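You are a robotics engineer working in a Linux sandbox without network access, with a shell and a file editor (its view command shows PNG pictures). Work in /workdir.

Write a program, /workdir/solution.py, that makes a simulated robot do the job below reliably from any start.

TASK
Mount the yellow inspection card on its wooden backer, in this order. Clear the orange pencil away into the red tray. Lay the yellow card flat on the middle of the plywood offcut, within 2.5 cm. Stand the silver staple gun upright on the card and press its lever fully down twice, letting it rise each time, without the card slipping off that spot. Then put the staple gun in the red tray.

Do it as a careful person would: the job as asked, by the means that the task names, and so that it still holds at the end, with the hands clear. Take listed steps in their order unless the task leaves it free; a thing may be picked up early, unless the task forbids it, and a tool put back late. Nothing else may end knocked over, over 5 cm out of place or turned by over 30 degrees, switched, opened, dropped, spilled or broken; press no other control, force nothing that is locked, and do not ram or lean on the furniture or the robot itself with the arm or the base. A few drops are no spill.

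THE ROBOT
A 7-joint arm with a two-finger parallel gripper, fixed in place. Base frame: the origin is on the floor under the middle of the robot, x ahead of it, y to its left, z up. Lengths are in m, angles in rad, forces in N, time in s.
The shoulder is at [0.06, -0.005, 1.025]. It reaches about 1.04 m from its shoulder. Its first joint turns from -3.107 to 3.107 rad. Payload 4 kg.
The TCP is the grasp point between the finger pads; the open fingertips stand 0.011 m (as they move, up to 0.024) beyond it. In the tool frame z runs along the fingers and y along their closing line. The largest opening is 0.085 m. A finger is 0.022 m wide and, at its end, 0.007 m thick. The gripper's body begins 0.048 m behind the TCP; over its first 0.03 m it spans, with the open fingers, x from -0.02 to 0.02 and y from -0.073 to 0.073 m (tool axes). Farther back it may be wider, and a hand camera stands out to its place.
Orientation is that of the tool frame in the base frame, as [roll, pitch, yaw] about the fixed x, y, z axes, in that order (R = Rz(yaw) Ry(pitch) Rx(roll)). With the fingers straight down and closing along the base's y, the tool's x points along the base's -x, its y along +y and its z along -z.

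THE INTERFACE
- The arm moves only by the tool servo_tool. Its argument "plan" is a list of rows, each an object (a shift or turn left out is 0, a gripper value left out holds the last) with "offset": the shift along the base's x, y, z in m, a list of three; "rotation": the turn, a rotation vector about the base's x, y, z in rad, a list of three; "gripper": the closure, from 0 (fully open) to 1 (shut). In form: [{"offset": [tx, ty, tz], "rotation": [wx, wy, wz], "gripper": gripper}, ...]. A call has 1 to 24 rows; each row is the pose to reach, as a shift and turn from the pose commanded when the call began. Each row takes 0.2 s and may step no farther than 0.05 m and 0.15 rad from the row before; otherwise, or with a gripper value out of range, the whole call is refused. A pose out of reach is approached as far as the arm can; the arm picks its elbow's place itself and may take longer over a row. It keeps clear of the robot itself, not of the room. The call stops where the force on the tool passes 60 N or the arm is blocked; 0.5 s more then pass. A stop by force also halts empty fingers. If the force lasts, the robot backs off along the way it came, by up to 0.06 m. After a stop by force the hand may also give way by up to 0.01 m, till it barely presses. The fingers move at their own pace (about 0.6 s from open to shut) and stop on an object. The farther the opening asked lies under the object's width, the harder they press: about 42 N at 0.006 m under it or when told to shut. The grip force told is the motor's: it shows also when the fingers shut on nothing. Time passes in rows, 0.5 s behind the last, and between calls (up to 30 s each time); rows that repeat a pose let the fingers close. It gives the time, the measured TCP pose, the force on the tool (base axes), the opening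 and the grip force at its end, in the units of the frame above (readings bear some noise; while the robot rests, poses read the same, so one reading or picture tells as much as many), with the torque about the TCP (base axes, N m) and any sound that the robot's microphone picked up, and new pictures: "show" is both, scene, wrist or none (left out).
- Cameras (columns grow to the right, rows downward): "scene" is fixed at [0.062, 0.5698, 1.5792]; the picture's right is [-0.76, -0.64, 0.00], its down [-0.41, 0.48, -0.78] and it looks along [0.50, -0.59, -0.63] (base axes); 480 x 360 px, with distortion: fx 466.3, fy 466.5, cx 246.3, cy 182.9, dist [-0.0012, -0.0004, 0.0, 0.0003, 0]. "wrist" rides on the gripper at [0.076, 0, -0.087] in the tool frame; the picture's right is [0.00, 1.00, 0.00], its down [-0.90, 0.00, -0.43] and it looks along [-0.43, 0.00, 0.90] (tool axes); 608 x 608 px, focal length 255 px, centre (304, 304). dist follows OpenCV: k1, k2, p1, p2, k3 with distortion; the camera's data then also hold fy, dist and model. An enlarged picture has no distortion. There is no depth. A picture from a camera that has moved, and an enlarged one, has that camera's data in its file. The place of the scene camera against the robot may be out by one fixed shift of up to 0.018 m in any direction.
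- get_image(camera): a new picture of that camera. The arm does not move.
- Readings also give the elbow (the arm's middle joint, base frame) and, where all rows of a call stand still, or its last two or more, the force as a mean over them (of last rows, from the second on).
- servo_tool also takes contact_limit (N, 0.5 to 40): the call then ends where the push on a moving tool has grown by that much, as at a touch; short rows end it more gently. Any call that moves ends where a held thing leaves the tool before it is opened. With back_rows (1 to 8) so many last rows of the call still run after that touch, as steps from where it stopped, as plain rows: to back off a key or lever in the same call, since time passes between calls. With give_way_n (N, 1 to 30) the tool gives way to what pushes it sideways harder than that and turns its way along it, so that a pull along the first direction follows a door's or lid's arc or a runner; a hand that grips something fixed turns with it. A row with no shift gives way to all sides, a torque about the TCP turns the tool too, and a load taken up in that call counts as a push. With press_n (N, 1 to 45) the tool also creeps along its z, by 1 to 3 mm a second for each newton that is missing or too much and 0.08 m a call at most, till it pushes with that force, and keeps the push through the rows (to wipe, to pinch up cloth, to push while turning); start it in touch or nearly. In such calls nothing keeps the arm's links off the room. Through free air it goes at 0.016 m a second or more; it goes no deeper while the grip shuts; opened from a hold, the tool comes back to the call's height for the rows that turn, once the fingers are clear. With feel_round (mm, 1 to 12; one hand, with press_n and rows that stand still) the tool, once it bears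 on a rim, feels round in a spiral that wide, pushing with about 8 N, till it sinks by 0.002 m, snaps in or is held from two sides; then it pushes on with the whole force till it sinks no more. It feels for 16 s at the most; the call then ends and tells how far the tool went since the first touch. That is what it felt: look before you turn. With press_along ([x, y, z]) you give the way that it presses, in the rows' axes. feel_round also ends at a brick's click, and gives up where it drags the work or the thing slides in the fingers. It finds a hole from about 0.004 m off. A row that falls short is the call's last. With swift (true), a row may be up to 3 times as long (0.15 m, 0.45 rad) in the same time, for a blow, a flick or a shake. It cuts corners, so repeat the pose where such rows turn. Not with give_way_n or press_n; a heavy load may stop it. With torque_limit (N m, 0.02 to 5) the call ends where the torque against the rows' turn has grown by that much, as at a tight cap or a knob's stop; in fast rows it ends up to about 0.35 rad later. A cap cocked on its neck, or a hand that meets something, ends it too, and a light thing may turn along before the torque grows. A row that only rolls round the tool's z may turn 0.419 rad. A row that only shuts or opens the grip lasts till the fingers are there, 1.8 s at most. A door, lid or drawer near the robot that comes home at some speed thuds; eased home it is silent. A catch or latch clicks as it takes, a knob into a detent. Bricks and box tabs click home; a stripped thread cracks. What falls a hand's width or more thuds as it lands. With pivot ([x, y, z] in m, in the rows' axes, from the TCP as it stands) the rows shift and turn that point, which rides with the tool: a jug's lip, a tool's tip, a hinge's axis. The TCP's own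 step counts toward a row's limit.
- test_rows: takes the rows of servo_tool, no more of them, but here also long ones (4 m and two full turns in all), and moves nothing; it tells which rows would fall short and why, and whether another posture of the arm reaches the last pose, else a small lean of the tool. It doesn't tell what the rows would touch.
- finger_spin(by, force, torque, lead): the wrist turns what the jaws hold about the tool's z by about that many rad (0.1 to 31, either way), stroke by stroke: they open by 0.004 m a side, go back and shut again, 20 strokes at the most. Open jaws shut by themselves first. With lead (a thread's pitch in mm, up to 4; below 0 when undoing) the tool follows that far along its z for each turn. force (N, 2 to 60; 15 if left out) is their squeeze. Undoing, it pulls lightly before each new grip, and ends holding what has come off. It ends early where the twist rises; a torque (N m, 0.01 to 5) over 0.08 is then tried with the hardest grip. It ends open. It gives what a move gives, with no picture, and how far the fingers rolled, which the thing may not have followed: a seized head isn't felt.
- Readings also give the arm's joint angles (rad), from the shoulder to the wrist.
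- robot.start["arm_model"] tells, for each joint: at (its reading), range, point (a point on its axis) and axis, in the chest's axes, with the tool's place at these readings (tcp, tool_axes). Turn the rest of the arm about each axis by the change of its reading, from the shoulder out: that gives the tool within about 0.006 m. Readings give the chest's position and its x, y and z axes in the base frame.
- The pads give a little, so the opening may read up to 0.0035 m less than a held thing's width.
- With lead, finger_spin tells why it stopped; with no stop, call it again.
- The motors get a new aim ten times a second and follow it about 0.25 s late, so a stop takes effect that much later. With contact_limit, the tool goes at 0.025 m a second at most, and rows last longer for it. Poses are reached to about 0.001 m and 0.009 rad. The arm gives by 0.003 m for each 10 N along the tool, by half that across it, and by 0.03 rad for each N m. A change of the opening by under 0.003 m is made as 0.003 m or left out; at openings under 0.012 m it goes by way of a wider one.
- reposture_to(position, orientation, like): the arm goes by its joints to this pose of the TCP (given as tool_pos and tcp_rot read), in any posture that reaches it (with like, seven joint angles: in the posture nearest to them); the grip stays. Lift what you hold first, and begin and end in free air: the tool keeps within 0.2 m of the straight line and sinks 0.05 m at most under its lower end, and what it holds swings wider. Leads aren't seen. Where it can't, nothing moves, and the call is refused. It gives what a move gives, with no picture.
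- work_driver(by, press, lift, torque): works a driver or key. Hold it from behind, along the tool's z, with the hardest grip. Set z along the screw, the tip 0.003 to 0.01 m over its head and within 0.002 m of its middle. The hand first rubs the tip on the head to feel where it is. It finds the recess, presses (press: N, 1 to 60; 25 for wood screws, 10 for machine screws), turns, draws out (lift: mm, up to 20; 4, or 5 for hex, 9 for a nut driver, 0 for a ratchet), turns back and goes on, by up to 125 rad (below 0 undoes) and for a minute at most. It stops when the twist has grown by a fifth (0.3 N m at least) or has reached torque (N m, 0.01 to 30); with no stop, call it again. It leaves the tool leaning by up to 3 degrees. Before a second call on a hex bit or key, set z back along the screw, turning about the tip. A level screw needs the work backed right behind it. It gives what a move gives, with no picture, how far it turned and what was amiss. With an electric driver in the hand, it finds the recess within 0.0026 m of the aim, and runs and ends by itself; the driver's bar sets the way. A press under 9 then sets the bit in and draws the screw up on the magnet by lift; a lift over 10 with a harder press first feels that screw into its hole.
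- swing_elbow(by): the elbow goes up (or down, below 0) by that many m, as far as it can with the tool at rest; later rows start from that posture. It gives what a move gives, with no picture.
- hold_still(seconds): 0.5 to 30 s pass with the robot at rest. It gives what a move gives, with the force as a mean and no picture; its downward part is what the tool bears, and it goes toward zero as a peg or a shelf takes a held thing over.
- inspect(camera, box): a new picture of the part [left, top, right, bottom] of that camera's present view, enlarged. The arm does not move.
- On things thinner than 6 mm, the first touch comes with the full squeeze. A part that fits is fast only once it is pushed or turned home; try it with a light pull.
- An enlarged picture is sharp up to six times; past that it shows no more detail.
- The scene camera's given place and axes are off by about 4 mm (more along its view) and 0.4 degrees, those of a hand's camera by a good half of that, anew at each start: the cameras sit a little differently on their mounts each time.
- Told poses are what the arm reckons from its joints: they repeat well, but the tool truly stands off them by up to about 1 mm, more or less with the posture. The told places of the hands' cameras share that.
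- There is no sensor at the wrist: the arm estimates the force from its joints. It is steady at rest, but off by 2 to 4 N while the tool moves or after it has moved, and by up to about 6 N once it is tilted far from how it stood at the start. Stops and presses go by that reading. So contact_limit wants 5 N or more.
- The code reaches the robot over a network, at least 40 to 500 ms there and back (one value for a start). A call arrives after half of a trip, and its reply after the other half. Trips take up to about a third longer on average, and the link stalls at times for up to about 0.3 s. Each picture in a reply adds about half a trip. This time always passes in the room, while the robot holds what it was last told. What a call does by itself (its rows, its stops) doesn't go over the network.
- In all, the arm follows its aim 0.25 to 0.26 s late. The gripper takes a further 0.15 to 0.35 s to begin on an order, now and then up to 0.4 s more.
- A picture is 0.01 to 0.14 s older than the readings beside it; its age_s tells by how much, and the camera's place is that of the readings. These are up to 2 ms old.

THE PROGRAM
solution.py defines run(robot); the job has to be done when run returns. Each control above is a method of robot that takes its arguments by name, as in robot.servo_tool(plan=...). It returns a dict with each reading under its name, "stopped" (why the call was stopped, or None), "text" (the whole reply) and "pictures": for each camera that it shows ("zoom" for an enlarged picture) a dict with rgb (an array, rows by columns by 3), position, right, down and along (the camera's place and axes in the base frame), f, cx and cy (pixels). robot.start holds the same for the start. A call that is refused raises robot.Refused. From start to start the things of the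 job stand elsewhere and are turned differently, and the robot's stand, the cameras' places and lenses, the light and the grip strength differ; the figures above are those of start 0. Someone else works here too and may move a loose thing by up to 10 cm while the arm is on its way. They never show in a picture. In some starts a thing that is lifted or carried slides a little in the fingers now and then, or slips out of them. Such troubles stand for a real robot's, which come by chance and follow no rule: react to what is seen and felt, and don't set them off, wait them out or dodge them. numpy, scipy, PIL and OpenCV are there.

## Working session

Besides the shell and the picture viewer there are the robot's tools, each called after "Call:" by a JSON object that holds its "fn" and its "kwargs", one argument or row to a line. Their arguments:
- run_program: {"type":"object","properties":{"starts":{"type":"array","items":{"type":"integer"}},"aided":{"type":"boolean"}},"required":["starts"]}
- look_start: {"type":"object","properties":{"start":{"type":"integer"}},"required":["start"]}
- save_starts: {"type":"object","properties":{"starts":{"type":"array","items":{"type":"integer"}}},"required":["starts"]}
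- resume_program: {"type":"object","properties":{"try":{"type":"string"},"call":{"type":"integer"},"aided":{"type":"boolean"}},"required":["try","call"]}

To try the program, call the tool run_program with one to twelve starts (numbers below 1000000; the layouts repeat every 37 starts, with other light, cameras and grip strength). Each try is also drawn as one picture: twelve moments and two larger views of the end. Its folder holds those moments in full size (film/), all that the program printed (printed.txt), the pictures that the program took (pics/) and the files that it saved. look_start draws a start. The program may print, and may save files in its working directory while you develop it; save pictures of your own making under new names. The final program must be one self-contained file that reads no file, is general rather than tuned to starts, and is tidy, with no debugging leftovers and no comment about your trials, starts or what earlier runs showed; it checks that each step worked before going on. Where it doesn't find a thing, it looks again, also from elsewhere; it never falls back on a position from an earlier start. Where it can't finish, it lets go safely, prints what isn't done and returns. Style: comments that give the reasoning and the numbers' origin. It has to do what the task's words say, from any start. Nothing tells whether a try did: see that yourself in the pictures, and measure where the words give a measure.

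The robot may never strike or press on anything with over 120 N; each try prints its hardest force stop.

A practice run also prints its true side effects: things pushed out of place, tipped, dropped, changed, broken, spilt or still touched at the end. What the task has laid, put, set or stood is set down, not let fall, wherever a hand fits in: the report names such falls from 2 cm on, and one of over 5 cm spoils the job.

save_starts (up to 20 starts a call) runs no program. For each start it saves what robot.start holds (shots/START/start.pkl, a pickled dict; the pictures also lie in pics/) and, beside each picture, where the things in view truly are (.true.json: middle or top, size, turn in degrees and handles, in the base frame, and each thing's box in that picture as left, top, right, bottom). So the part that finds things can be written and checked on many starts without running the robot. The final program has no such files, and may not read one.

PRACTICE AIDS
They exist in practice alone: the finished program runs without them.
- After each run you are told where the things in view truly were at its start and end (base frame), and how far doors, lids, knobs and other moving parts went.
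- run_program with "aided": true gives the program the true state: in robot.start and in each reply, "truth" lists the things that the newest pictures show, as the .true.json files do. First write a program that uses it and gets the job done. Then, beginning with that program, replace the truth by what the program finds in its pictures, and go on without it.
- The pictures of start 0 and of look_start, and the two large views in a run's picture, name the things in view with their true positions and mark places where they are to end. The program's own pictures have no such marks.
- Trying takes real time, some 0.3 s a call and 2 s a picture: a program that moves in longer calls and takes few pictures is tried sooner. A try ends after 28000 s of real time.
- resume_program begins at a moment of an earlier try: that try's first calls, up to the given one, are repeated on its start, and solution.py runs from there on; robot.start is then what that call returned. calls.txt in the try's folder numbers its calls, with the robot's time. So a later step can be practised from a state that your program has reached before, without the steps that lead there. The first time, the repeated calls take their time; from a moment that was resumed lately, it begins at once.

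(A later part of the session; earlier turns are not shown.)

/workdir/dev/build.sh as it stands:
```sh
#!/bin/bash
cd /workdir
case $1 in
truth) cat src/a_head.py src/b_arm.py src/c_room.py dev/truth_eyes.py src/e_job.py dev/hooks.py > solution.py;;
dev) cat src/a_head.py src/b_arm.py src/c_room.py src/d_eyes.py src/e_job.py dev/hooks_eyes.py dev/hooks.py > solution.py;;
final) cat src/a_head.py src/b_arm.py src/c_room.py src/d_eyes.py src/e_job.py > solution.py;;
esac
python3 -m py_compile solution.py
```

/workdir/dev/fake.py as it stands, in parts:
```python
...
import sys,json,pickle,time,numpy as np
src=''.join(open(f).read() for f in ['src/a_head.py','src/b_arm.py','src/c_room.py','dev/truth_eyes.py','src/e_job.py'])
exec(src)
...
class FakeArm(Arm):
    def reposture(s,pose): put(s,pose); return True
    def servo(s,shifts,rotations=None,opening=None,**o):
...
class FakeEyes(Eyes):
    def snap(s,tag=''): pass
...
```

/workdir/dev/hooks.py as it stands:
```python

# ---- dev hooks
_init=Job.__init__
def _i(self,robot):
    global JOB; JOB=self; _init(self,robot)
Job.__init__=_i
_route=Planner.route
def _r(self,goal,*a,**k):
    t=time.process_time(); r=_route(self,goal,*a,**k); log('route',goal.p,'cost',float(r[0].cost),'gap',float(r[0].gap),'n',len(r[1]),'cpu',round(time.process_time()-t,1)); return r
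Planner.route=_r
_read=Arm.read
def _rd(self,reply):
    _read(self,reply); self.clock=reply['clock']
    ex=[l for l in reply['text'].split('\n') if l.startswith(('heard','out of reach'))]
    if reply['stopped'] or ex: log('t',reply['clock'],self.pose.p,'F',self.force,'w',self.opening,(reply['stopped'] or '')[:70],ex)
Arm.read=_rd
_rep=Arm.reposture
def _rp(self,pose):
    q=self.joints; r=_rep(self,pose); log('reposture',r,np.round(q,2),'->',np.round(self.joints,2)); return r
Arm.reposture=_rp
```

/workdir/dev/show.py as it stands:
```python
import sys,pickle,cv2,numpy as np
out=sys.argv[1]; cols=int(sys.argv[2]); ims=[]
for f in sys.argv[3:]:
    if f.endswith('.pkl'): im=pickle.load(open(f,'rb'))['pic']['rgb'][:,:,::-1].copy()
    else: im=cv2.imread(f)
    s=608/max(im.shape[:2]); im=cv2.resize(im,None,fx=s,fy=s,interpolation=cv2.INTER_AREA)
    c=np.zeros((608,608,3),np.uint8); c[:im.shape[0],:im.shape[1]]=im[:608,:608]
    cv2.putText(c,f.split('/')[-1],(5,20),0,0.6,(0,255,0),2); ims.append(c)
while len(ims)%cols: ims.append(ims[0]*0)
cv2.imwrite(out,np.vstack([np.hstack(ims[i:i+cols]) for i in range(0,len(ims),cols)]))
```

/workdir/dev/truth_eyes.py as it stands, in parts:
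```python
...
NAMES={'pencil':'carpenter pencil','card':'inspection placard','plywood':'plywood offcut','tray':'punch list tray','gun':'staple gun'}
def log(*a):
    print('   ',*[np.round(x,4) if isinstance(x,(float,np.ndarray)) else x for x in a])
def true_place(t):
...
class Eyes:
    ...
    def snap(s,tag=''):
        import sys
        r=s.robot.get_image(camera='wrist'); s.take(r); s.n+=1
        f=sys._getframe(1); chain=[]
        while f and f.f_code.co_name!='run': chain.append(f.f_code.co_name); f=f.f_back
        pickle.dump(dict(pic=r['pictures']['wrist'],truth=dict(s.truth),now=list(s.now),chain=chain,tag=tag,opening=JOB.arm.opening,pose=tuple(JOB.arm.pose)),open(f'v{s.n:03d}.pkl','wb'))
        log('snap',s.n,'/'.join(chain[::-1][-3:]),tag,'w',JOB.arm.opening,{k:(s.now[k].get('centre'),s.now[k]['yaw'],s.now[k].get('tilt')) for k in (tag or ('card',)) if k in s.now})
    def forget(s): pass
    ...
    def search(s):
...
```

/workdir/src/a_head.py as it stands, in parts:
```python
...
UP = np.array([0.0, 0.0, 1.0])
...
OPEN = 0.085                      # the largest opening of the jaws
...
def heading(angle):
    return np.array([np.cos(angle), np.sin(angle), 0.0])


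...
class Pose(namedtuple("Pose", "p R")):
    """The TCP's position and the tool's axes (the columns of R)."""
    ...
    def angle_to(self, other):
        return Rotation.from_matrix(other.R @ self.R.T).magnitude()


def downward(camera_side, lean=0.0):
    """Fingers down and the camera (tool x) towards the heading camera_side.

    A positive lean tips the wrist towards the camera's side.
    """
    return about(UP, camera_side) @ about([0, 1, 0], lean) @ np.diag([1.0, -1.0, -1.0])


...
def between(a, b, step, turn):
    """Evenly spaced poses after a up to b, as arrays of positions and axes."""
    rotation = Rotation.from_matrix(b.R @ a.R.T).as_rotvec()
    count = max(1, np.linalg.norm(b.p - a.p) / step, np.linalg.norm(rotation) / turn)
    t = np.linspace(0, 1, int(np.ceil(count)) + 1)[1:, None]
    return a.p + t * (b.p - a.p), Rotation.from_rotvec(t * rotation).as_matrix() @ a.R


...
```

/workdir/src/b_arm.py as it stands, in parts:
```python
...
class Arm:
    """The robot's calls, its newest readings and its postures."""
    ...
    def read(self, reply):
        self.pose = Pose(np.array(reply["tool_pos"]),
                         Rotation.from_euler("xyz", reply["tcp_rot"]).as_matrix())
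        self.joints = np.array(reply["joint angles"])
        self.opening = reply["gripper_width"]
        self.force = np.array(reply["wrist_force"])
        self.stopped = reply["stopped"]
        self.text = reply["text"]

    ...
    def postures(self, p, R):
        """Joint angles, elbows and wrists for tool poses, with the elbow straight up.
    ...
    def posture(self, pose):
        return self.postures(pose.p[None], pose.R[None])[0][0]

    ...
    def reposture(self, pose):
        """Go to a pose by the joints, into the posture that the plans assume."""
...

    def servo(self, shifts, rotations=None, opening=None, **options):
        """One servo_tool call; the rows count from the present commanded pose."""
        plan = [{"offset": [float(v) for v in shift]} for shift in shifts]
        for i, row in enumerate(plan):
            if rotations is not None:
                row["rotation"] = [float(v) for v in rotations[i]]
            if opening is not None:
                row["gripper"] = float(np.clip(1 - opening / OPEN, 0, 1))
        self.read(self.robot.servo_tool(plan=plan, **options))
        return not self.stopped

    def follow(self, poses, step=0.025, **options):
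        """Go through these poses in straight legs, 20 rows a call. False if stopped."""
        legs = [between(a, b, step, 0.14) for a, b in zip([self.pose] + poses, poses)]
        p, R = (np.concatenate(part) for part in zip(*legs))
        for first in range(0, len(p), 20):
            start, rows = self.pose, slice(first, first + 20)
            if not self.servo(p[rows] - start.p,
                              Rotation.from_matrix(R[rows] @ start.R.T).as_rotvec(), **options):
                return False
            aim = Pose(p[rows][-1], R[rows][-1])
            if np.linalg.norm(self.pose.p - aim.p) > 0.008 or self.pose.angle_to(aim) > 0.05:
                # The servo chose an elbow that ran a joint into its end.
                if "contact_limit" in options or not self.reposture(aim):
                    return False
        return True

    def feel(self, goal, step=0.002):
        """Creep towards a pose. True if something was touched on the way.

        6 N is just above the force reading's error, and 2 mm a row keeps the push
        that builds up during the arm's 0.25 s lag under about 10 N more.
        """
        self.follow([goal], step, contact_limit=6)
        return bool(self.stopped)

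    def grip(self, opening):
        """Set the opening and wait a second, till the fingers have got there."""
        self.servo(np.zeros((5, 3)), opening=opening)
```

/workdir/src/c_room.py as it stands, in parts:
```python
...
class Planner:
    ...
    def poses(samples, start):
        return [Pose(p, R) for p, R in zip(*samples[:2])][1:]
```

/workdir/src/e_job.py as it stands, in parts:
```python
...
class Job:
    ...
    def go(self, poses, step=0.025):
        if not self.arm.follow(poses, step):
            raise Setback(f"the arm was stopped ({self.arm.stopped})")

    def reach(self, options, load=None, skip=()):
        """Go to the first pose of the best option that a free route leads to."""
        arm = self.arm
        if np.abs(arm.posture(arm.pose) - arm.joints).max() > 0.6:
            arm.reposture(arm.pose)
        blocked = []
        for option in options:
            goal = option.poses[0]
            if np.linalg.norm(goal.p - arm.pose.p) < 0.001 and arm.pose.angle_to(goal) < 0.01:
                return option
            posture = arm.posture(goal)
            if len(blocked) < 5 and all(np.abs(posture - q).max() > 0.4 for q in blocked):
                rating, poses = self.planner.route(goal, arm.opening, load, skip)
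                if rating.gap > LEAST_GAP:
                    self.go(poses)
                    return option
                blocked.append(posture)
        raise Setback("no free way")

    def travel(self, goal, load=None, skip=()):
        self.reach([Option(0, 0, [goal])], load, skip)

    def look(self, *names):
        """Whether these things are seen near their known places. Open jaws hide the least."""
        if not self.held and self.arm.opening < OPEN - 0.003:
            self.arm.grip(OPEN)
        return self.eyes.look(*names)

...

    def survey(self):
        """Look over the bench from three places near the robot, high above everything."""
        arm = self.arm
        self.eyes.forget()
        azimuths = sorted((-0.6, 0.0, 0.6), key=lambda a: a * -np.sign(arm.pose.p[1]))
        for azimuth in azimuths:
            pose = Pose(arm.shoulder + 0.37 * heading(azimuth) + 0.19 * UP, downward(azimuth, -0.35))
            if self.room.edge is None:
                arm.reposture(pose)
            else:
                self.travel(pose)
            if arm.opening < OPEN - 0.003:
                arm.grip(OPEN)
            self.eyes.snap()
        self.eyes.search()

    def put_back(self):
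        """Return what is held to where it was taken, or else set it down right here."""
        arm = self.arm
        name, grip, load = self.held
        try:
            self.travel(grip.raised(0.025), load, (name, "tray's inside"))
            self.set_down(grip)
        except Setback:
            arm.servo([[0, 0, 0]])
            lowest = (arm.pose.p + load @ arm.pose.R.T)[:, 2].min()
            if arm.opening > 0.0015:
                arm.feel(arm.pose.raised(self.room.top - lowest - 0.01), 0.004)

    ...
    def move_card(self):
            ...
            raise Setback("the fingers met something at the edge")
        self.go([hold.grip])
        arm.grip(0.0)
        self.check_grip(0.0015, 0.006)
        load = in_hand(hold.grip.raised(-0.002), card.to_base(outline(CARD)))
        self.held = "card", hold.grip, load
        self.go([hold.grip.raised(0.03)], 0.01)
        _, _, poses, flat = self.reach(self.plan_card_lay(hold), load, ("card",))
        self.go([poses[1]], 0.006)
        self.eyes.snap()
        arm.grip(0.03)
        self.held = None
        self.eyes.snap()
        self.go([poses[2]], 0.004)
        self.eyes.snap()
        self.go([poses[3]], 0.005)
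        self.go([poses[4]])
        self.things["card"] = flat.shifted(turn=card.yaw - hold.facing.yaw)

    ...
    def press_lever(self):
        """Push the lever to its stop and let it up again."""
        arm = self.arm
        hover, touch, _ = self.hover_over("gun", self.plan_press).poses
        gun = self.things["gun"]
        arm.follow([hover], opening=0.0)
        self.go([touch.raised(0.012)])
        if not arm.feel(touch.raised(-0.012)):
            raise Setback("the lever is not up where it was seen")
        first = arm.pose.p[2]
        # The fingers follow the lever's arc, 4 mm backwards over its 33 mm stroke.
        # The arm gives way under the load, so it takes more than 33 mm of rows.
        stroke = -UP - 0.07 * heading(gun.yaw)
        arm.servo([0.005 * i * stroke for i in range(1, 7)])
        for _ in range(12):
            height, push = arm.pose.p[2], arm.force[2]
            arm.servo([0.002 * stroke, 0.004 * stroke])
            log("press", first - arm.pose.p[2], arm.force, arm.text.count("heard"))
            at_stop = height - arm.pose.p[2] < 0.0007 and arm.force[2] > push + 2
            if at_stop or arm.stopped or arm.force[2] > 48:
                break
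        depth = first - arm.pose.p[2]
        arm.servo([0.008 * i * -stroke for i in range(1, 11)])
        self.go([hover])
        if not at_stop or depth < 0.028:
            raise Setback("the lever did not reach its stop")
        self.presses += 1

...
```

View /workdir/runs/009_start1/film.png

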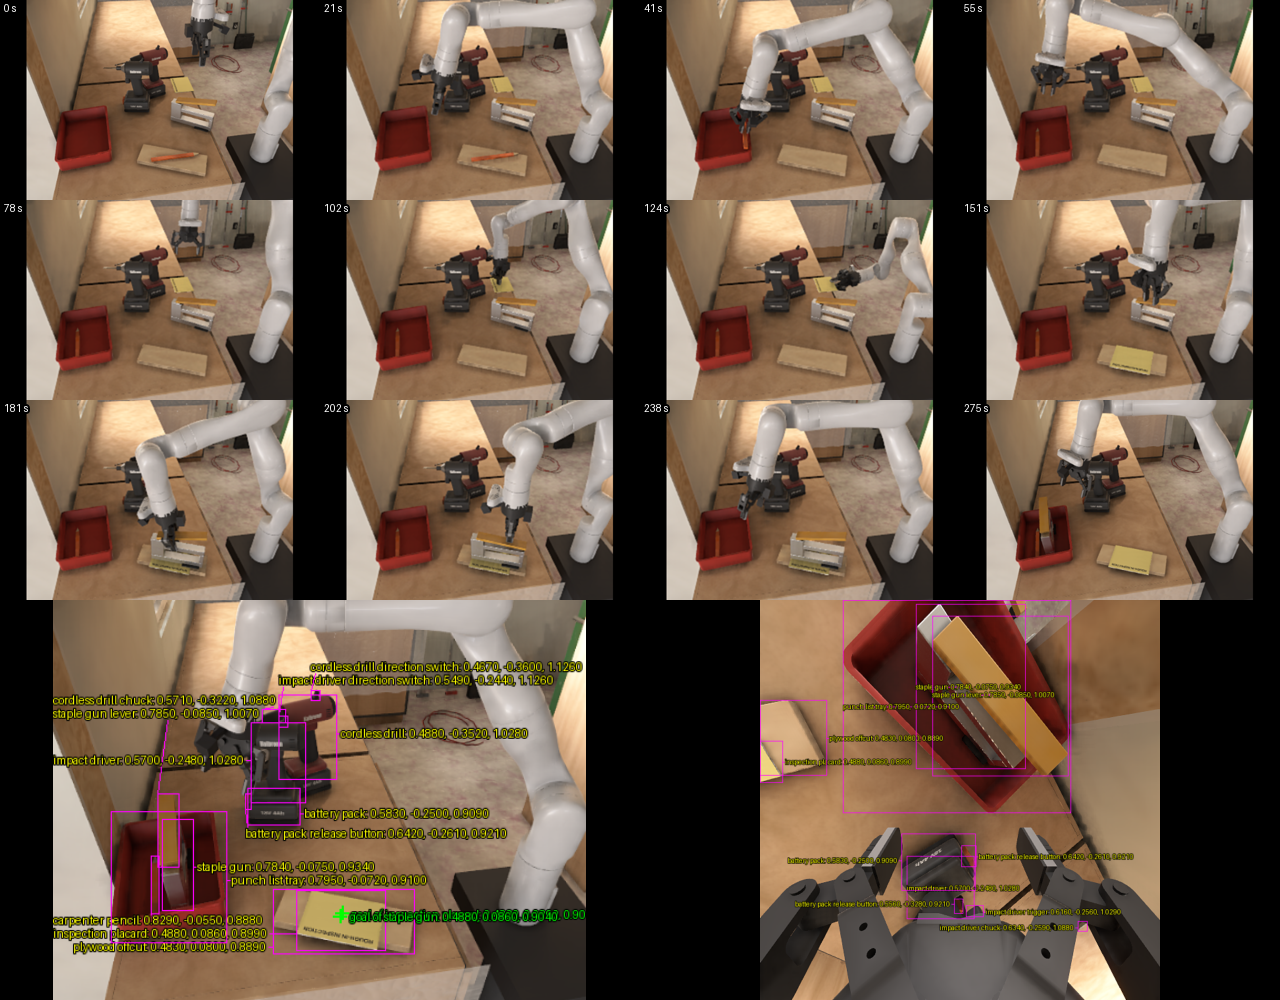

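```bash
cd /workdir && python3 dev/show.py view/a.png 3 runs/009_start1/v00[1-3].pkl runs/009_start9/v00[1-3].pkl runs/009_start36/v00[1-3].pkl
```

```text
(no output)
```

View /workdir/view/a.png

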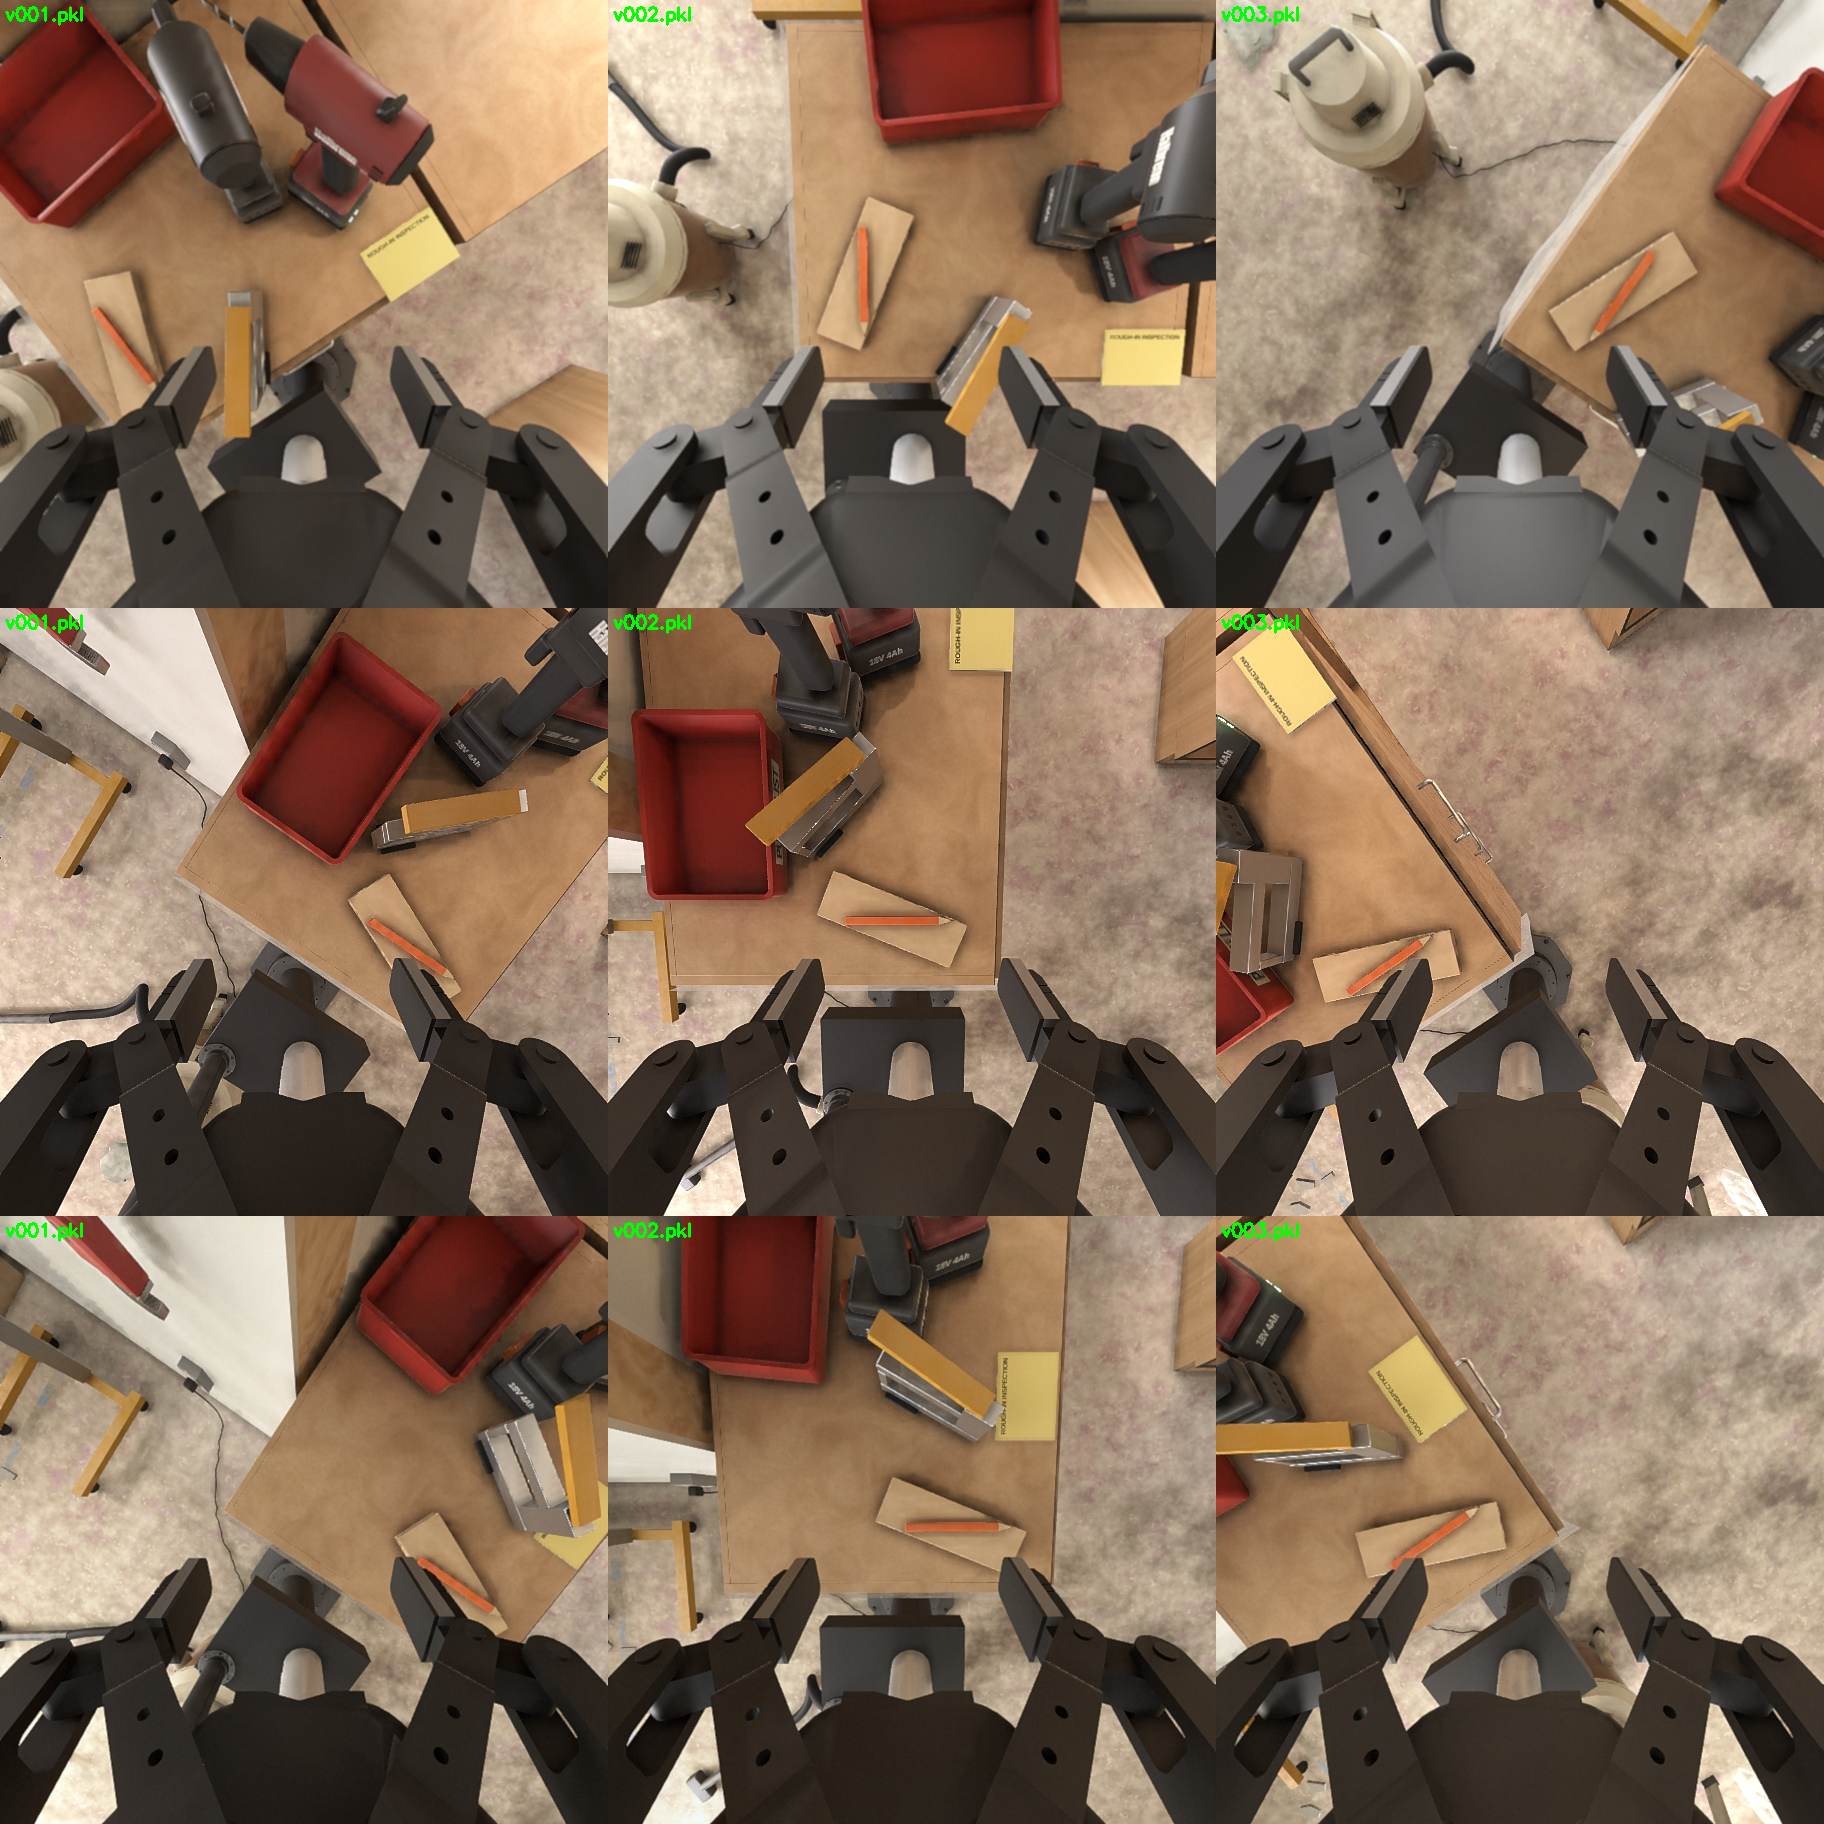

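```bash
cd /workdir && python3 - <<'EOF'
def rep(a,b):
    global s
    assert s.count(a)==1,(s.count(a),a)
    s=s.replace(a,b)
def between_(a,b,new):
    global s
    i=s.index(a); j=s.index(b,i); s=s[:i]+new+s[j:]
s=open('src/e_job.py').read()
between_("    def survey(self):","    def put_back(",'''    def survey(self):
        """Look over the bench, steeply and outwards, from three places near the robot."""
        arm = self.arm
        self.eyes.forget()
        stances = [(0.37, 0.19, -0.35), (0.40, 0.23, -0.85)]    # reach, height over the shoulder, lean
        for azimuth in sorted((-0.6, 0.0, 0.6), key=lambda a: a * -np.sign(arm.pose.p[1])):
            for reach, height, lean in stances:
                pose = Pose(arm.shoulder + reach * heading(azimuth) + height * UP, downward(azimuth, lean))
                if self.room.edge is None:
                    arm.reposture(pose)
                else:
                    self.travel(pose)
                self.open_jaws()
                self.eyes.snap()
            stances.reverse()
        self.eyes.search()

''')
rep('''    def look(self, *names):
        """Whether these things are seen near their known places. Open jaws hide the least."""
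        if not self.held and self.arm.opening < OPEN - 0.003:
            self.arm.grip(OPEN)
''','''    def open_jaws(self):
        """Open jaws hide the least of the picture."""
        if not self.held and self.arm.opening < OPEN - 0.003:
            self.arm.grip(OPEN)

    def look(self, *names):
        """Whether these things are seen near their known places."""
        self.open_jaws()
''')
rep('''        if np.abs(arm.posture(arm.pose) - arm.joints).max() > 0.6:
            arm.reposture(arm.pose)
''','')
rep('''        self.go([poses[1]], 0.006)
        self.eyes.snap()
        arm.grip(0.03)
        self.held = None
        self.eyes.snap()
        self.go([poses[2]], 0.004)
        self.eyes.snap()
''','''        self.go([poses[1]], 0.006)
        arm.grip(0.03)
        self.held = None
        self.go([poses[2]], 0.004)
''')
rep('''            log("press", first - arm.pose.p[2], arm.force, arm.text.count("heard"))\n''','')
open('src/e_job.py','w').write(s)
s=open('src/b_arm.py').read()
rep('''        self.opening = reply''','''        self.elbow = np.array(reply["elbow"])
        self.opening = reply''')
rep('''    def servo(self''','''    def raise_elbow(self):
        """The servo lets the elbow drift sideways; the plans have it straight up."""
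        wanted = self.postures(self.pose.p[None], self.pose.R[None])[1][0]
        if np.linalg.norm(wanted - self.elbow) > 0.06:
            with suppress(self.robot.Refused):
                self.read(self.robot.swing_elbow(by=float(max(wanted[2] - self.elbow[2], 0) + 0.01)))

    def servo(self''')
between_("    def follow(self","    def feel(",'''    def follow(self, poses, step=0.025, **options):
        """Go through these poses in straight legs, 12 rows a call. False if stopped."""
        legs = [between(a, b, step, 0.14) for a, b in zip([self.pose] + poses, poses)]
        p, R = (np.concatenate(part) for part in zip(*legs))
        for first in range(0, len(p), 12):
            start, rows = self.pose, slice(first, first + 12)
            if not self.servo(p[rows] - start.p,
                              Rotation.from_matrix(R[rows] @ start.R.T).as_rotvec(), **options):
                return False
            aim = Pose(p[rows][-1], R[rows][-1])
            if np.linalg.norm(self.pose.p - aim.p) > 0.008 or self.pose.angle_to(aim) > 0.05:
                # The servo chose an elbow that ran a joint into its end.
                if "contact_limit" in options or not self.reposture(aim):
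                    return False
            elif step > 0.02:
                self.raise_elbow()
        return True

''')
open('src/b_arm.py','w').write(s)
s=open('dev/truth_eyes.py').read()
rep('''def log(*a):
    print('   ',*[np.round(x,4) if isinstance(x,(float,np.ndarray)) else x for x in a])''','''def log(*a):
    with open('log.txt','a') as f: print(*[np.round(x,4) if isinstance(x,(float,np.ndarray)) else x for x in a],file=f)''')
rep("pose=tuple(JOB.arm.pose))","pose=tuple(JOB.arm.pose),held=JOB.held and JOB.held[0],all=r['truth'])")
open('dev/truth_eyes.py','w').write(s)
s=open('dev/hooks.py').read()
s+='''_re=Arm.raise_elbow
def _rel(self):
    w=self.postures(self.pose.p[None],self.pose.R[None])[1][0]; e=self.elbow; p=self.pose.p; t=self.clock; _re(self)
    if self.clock!=t: log('elbow off',float(np.linalg.norm(w-e)),'->',float(np.linalg.norm(w-self.elbow)),'tcp moved',float(np.linalg.norm(p-self.pose.p)),'dt',round(self.clock-t,1),np.round(self.joints,2))
Arm.raise_elbow=_rel
_print=print
def print(*a,**k):
    _print(*a,**k)
    if not k: log('PRINT',*a)
'''
open('dev/hooks.py','w').write(s)
s=open('dev/fake.py').read()
rep("    def reposture(s,pose)","    def raise_elbow(s): pass\n    def reposture(s,pose)")
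open('dev/fake.py','w').write(s)
EOF
dev/build.sh truth
```

```text
(no output)
```

Call:
{"fn": "run_program", "kwargs": {
  "starts": [5,21,28],
  "aided": true
}}

```text
start 5: the program ran to its end; ended at 299 s after 172 calls; force stops 0; side effects: none; picture: runs/010_start5/film.png
truly, at the start (base frame, m): carpenter pencil middle [0.42, -0.031, 0.902], turned -90.0 degrees; punch list tray top [0.479, 0.289, 0.884], turned 7.0 degrees; inspection placard middle [0.651, -0.15, 0.881], turned 0.0 degrees; plywood offcut middle [0.42, -0.019, 0.889], turned -112.0 degrees; staple gun middle [0.64, 0.065, 0.93], turned 83.0 degrees; staple gun lever middle [0.639, 0.055, 1.003], turned to -0.0 degrees (shut 0.0, open 17.0); impact driver direction switch middle [0.744, 0.049, 1.126], turned to 0.0 degrees (shut 0.0, open 50.0)
truly, at the end (base frame, m): carpenter pencil middle [0.491, 0.32, 0.888], turned 7.0 degrees; punch list tray top [0.479, 0.289, 0.884], turned 7.0 degrees; inspection placard middle [0.422, -0.019, 0.899], turned 54.0 degrees; plywood offcut middle [0.422, -0.019, 0.889], turned -112.0 degrees; staple gun middle [0.481, 0.27, 0.934], turned -173.0 degrees; staple gun lever middle [0.491, 0.271, 1.007], turned to -0.0 degrees (shut 0.0, open 17.0); punch list tray middle [0.479, 0.289, 0.91], turned 7.0 degrees; impact driver chuck middle [0.759, 0.134, 1.088], turned to -0.0 degrees (shut 0.0, open 360.0); impact driver middle [0.748, 0.07, 1.028], turned 80.0 degrees; battery pack release button middle [0.76, 0.142, 0.921], turned to -0.0 degrees (shut 0.0, open 14.0); battery pack middle [0.75, 0.083, 0.909], turned 80.0 degrees; cordless drill chuck middle [0.822, 0.071, 1.088], turned to 0.0 degrees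 (shut 0.0, open 360.0); battery pack release button middle [0.828, 0.056, 0.921], turned to -0.0 degrees (shut 0.0, open 14.0); cordless drill middle [0.852, -0.012, 1.028], turned 110.0 degrees; battery pack middle [0.848, -0.001, 0.909], turned 110.0 degrees
truly, parts that move: staple gun lever turns from 0 (shut) to 17 (open) degrees: -0 at the start, -0 to 17 on the way, -0 at the end; impact driver direction switch turns from 0 (shut) to 50 (open) degrees: 0 at the start, 0 to 0 on the way, 0 at the end; impact driver chuck turns from 0 (shut) to 360 (open) degrees: -0 at the start, -0 to -0 on the way, -0 at the end; impact driver trigger slides from 0 (shut) to 8 (open) mm: -0 at the start, -0 to -0 on the way, -0 at the end; cordless drill chuck turns from 0 (shut) to 360 (open) degrees: 0 at the start, 0 to 0 on the way, 0 at the end; cordless drill direction switch turns from 0 (shut) to 50 (open) degrees: -0 at the start, -0 to -0 on the way, -0 at the end; battery pack release button turns from 0 (shut) to 14 (open) degrees: -0 at the start, -0 to -0 on the way, -0 at the end; battery pack release button turns from 0 (shut) to 14 (open) degrees: -0 at the start, -0 to -0 on the way, -0 at the end
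Done.

start 21: the program ran to its end; ended at 308 s after 171 calls; force stops 0; side effects: none; picture: runs/010_start21/film.png
truly, at the start (base frame, m): carpenter pencil middle [0.469, 0.08, 0.902], turned 180.0 degrees; punch list tray top [0.75, -0.09, 0.884], turned -90.0 degrees; inspection placard middle [0.361, -0.384, 0.881], turned -90.0 degrees; plywood offcut middle [0.481, 0.08, 0.889], turned 158.0 degrees; staple gun middle [0.53, -0.09, 0.93], turned 180.0 degrees; staple gun lever middle [0.54, -0.09, 1.003], turned to -0.0 degrees (shut 0.0, open 17.0); impact driver direction switch middle [0.549, -0.244, 1.126], turned to 0.0 degrees (shut 0.0, open 50.0); cordless drill direction switch middle [0.467, -0.36, 1.126], turned to -0.0 degrees (shut 0.0, open 50.0); impact driver middle [0.57, -0.248, 1.028], turned -10.0 degrees; cordless drill middle [0.488, -0.352, 1.028], turned 20.0 degrees; cordless drill chuck middle [0.571, -0.322, 1.088], turned to 0.0 degrees (shut 0.0, open 360.0); cordless drill trigger middle [0.531, -0.337, 1.029], slid to -0.0 (shut 0.0, open 0.008); impact driver chuck middle [0.634, -0.259, 1.088], turned to -0.0 degrees (shut 0.0, open 360.0); impact driver trigger middle [0.616, -0.256, 1.029], slid to -0.0 (shut 0.0, open 0.008); battery pack middle [0.583, -0.25, 0.909], turned -10.0 degrees; battery pack middle [0.499, -0.348, 0.909], turned 20.0 degrees
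truly, at the end (base frame, m): carpenter pencil middle [0.782, -0.09, 0.888], turned 90.0 degrees; punch list tray top [0.75, -0.09, 0.884], turned -90.0 degrees; inspection placard middle [0.483, 0.084, 0.899], turned -22.0 degrees; plywood offcut middle [0.482, 0.08, 0.889], turned 158.0 degrees; staple gun middle [0.73, -0.089, 0.934], turned 90.0 degrees; staple gun lever middle [0.73, -0.099, 1.007], turned to -0.0 degrees (shut 0.0, open 17.0); punch list tray middle [0.75, -0.09, 0.91], turned -90.0 degrees; impact driver middle [0.57, -0.248, 1.028], turned -10.0 degrees; impact driver direction switch middle [0.549, -0.244, 1.126], turned to 0.0 degrees (shut 0.0, open 50.0); battery pack release button middle [0.642, -0.261, 0.921], turned to -0.0 degrees (shut 0.0, open 14.0); battery pack middle [0.583, -0.25, 0.909], turned -10.0 degrees; cordless drill middle [0.488, -0.352, 1.028], turned 20.0 degrees; battery pack middle [0.499, -0.348, 0.909], turned 20.0 degrees; cordless drill direction switch middle [0.467, -0.36, 1.126], turned to -0.0 degrees (shut 0.0, open 50.0); end cabinet top drawer middle [0.475, -0.14, 0.714], slid to 0.0 (shut 0.0, open 0.4)
truly, parts that move: staple gun lever turns from 0 (shut) to 17 (open) degrees: -0 at the start, -0 to 17 on the way, -0 at the end; impact driver direction switch turns from 0 (shut) to 50 (open) degrees: 0 at the start, 0 to 0 on the way, 0 at the end; cordless drill direction switch turns from 0 (shut) to 50 (open) degrees: -0 at the start, -0 to -0 on the way, -0 at the end; cordless drill chuck turns from 0 (shut) to 360 (open) degrees: 0 at the start, 0 to 0 on the way, 0 at the end; cordless drill trigger slides from 0 (shut) to 8 (open) mm: -0 at the start, -0 to -0 on the way, -0 at the end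; impact driver chuck turns from 0 (shut) to 360 (open) degrees: -0 at the start, -0 to -0 on the way, -0 at the end; impact driver trigger slides from 0 (shut) to 8 (open) mm: -0 at the start, -0 to -0 on the way, -0 at the end; battery pack release button turns from 0 (shut) to 14 (open) degrees: -0 at the start, -0 to -0 on the way, -0 at the end
Done.

start 28: the program ran to its end; ended at 336 s after 189 calls; force stops 0; side effects: none; picture: runs/010_start28/film.png
truly, at the start (base frame, m): carpenter pencil middle [0.42, -0.031, 0.902], turned -90.0 degrees; punch list tray top [0.513, 0.258, 0.884], turned -165.0 degrees; inspection placard middle [0.818, -0.138, 0.881], turned 0.0 degrees; plywood offcut middle [0.42, -0.019, 0.889], turned -112.0 degrees; staple gun middle [0.579, -0.124, 0.93], turned -94.0 degrees; staple gun lever middle [0.58, -0.114, 1.003], turned to -0.0 degrees (shut 0.0, open 17.0); punch list tray middle [0.513, 0.258, 0.91], turned -165.0 degrees; pipe wrench middle [0.495, 0.619, 1.095], turned -32.0 degrees; impact driver chuck middle [0.759, 0.134, 1.088], turned to -0.0 degrees (shut 0.0, open 360.0); impact driver direction switch middle [0.744, 0.049, 1.126], turned to 0.0 degrees (shut 0.0, open 50.0); impact driver trigger middle [0.756, 0.116, 1.029], slid to -0.0 (shut 0.0, open 0.008)
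truly, at the end (base frame, m): carpenter pencil middle [0.521, 0.292, 0.888], turned 15.0 degrees; punch list tray top [0.513, 0.258, 0.884], turned -165.0 degrees; inspection placard middle [0.421, -0.019, 0.899], turned 47.0 degrees; plywood offcut middle [0.422, -0.019, 0.889], turned -113.0 degrees; staple gun middle [0.52, 0.24, 0.934], turned 15.0 degrees; staple gun lever middle [0.51, 0.237, 1.007], turned to -0.0 degrees (shut 0.0, open 17.0); punch list tray middle [0.513, 0.258, 0.91], turned -165.0 degrees; impact driver chuck middle [0.759, 0.134, 1.088], turned to -0.0 degrees (shut 0.0, open 360.0); impact driver trigger middle [0.756, 0.116, 1.029], slid to -0.0 (shut 0.0, open 0.008); impact driver middle [0.748, 0.07, 1.028], turned 80.0 degrees; impact driver direction switch middle [0.744, 0.049, 1.126], turned to 0.0 degrees (shut 0.0, open 50.0); pipe wrench middle [0.495, 0.619, 1.095], turned -32.0 degrees; battery pack middle [0.75, 0.083, 0.909], turned 80.0 degrees; cordless drill chuck middle [0.822, 0.071, 1.088], turned to 0.0 degrees (shut 0.0, open 360.0)
truly, parts that move: staple gun lever turns from 0 (shut) to 17 (open) degrees: -0 at the start, -0 to 17 on the way, -0 at the end; impact driver chuck turns from 0 (shut) to 360 (open) degrees: -0 at the start, -0 to -0 on the way, -0 at the end; impact driver direction switch turns from 0 (shut) to 50 (open) degrees: 0 at the start, 0 to 0 on the way, 0 at the end; impact driver trigger slides from 0 (shut) to 8 (open) mm: -0 at the start, -0 to -0 on the way, -0 at the end; cordless drill chuck turns from 0 (shut) to 360 (open) degrees: 0 at the start, 0 to 0 on the way, 0 at the end; cordless drill direction switch turns from 0 (shut) to 50 (open) degrees: -0 at the start, -0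 to -0 on the way, -0 at the end; cordless drill trigger slides from 0 (shut) to 8 (open) mm: -0 at the start, -0 to -0 on the way, -0 at the end; battery pack release button turns from 0 (shut) to 14 (open) degrees: -0 at the start, -0 to -0 on the way, -0 at the end
Done.
```

```bash
cd /workdir && grep -hE "elbow|reposture False|PRINT|out of reach" runs/010_start*/log.txt | cut -c1-130 | head -24; grep -h reposture runs/010_start*/log.txt | wc -l; python3 dev/show.py view/a.png 3 runs/010_start21/v00[235].pkl runs/010_start28/v00[236].pkl; python3 -c "
import cv2; a=cv2.imread('view/a.png'); cv2.imwrite('view/a.png',cv2.vconcat([a[:400],a[608:1008]]))"
```

```text
reposture False [-0.55 -0.11  0.05  1.48  0.    1.42 -0.  ] -> [-0.55 -0.11  0.05  1.48  0.    1.42 -0.  ]
elbow off 0.1009 -> 0.055 tcp moved 0.0004 dt 1.7 [-0.56  0.38  0.58  1.42 -0.21  1.4  -1.38]
elbow off 0.0607 -> 0.0436 tcp moved 0.0004 dt 1.2 [-0.71  0.53  0.4   1.33 -0.2   1.32 -1.4 ]
elbow off 0.1037 -> 0.0762 tcp moved 0.0001 dt 1.4 [-1.31 -0.23 -0.71  2.17 -0.94  1.18  0.52]
elbow off 0.0729 -> 0.0599 tcp moved 0.0003 dt 1.2 [-0.77  0.23 -0.77  1.57  0.01  1.36  0.8 ]
elbow off 0.066 -> 0.0605 tcp moved 0.0005 dt 1.1 [-0.64  0.24 -0.78  1.45  0.17  1.52  1.05]
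elbow off 0.0766 -> 0.0571 tcp moved 0.0008 dt 1.3 [-0.13  0.35 -0.55  1.28  0.18  1.56  0.28]
elbow off 0.0992 -> 0.0546 tcp moved 0.0006 dt 1.7 [-0.14  0.42 -0.48  1.2   0.18  1.57  1.93]
elbow off 0.0679 -> 0.0412 tcp moved 0.0008 dt 1.3 [-0.07  0.42 -0.35  1.18  0.14  1.57  2.51]
PRINT Done.
reposture False [-0.56 -0.1   0.04  1.48  0.    1.42  0.01] -> [-0.56 -0.1   0.04  1.48  0.    1.42  0.01]
elbow off 0.0635 -> 0.052 tcp moved 0.0005 dt 1.3 [ 0.14  0.38 -0.46  1.27  0.17  1.52  0.47]
elbow off 0.0765 -> 0.0547 tcp moved 0.0004 dt 1.4 [ 0.39  0.47 -0.46  1.15  0.21  1.57 -1.34]
elbow off 0.0606 -> 0.0458 tcp moved 0.0003 dt 1.2 [ 0.3   0.64 -0.34  0.98  0.17  1.64 -0.33]
PRINT Done.
reposture False [-0.54 -0.11  0.05  1.48  0.01  1.42 -0.01] -> [-0.54 -0.11  0.05  1.48  0.01  1.42 -0.01]
PRINT Done.
18
```

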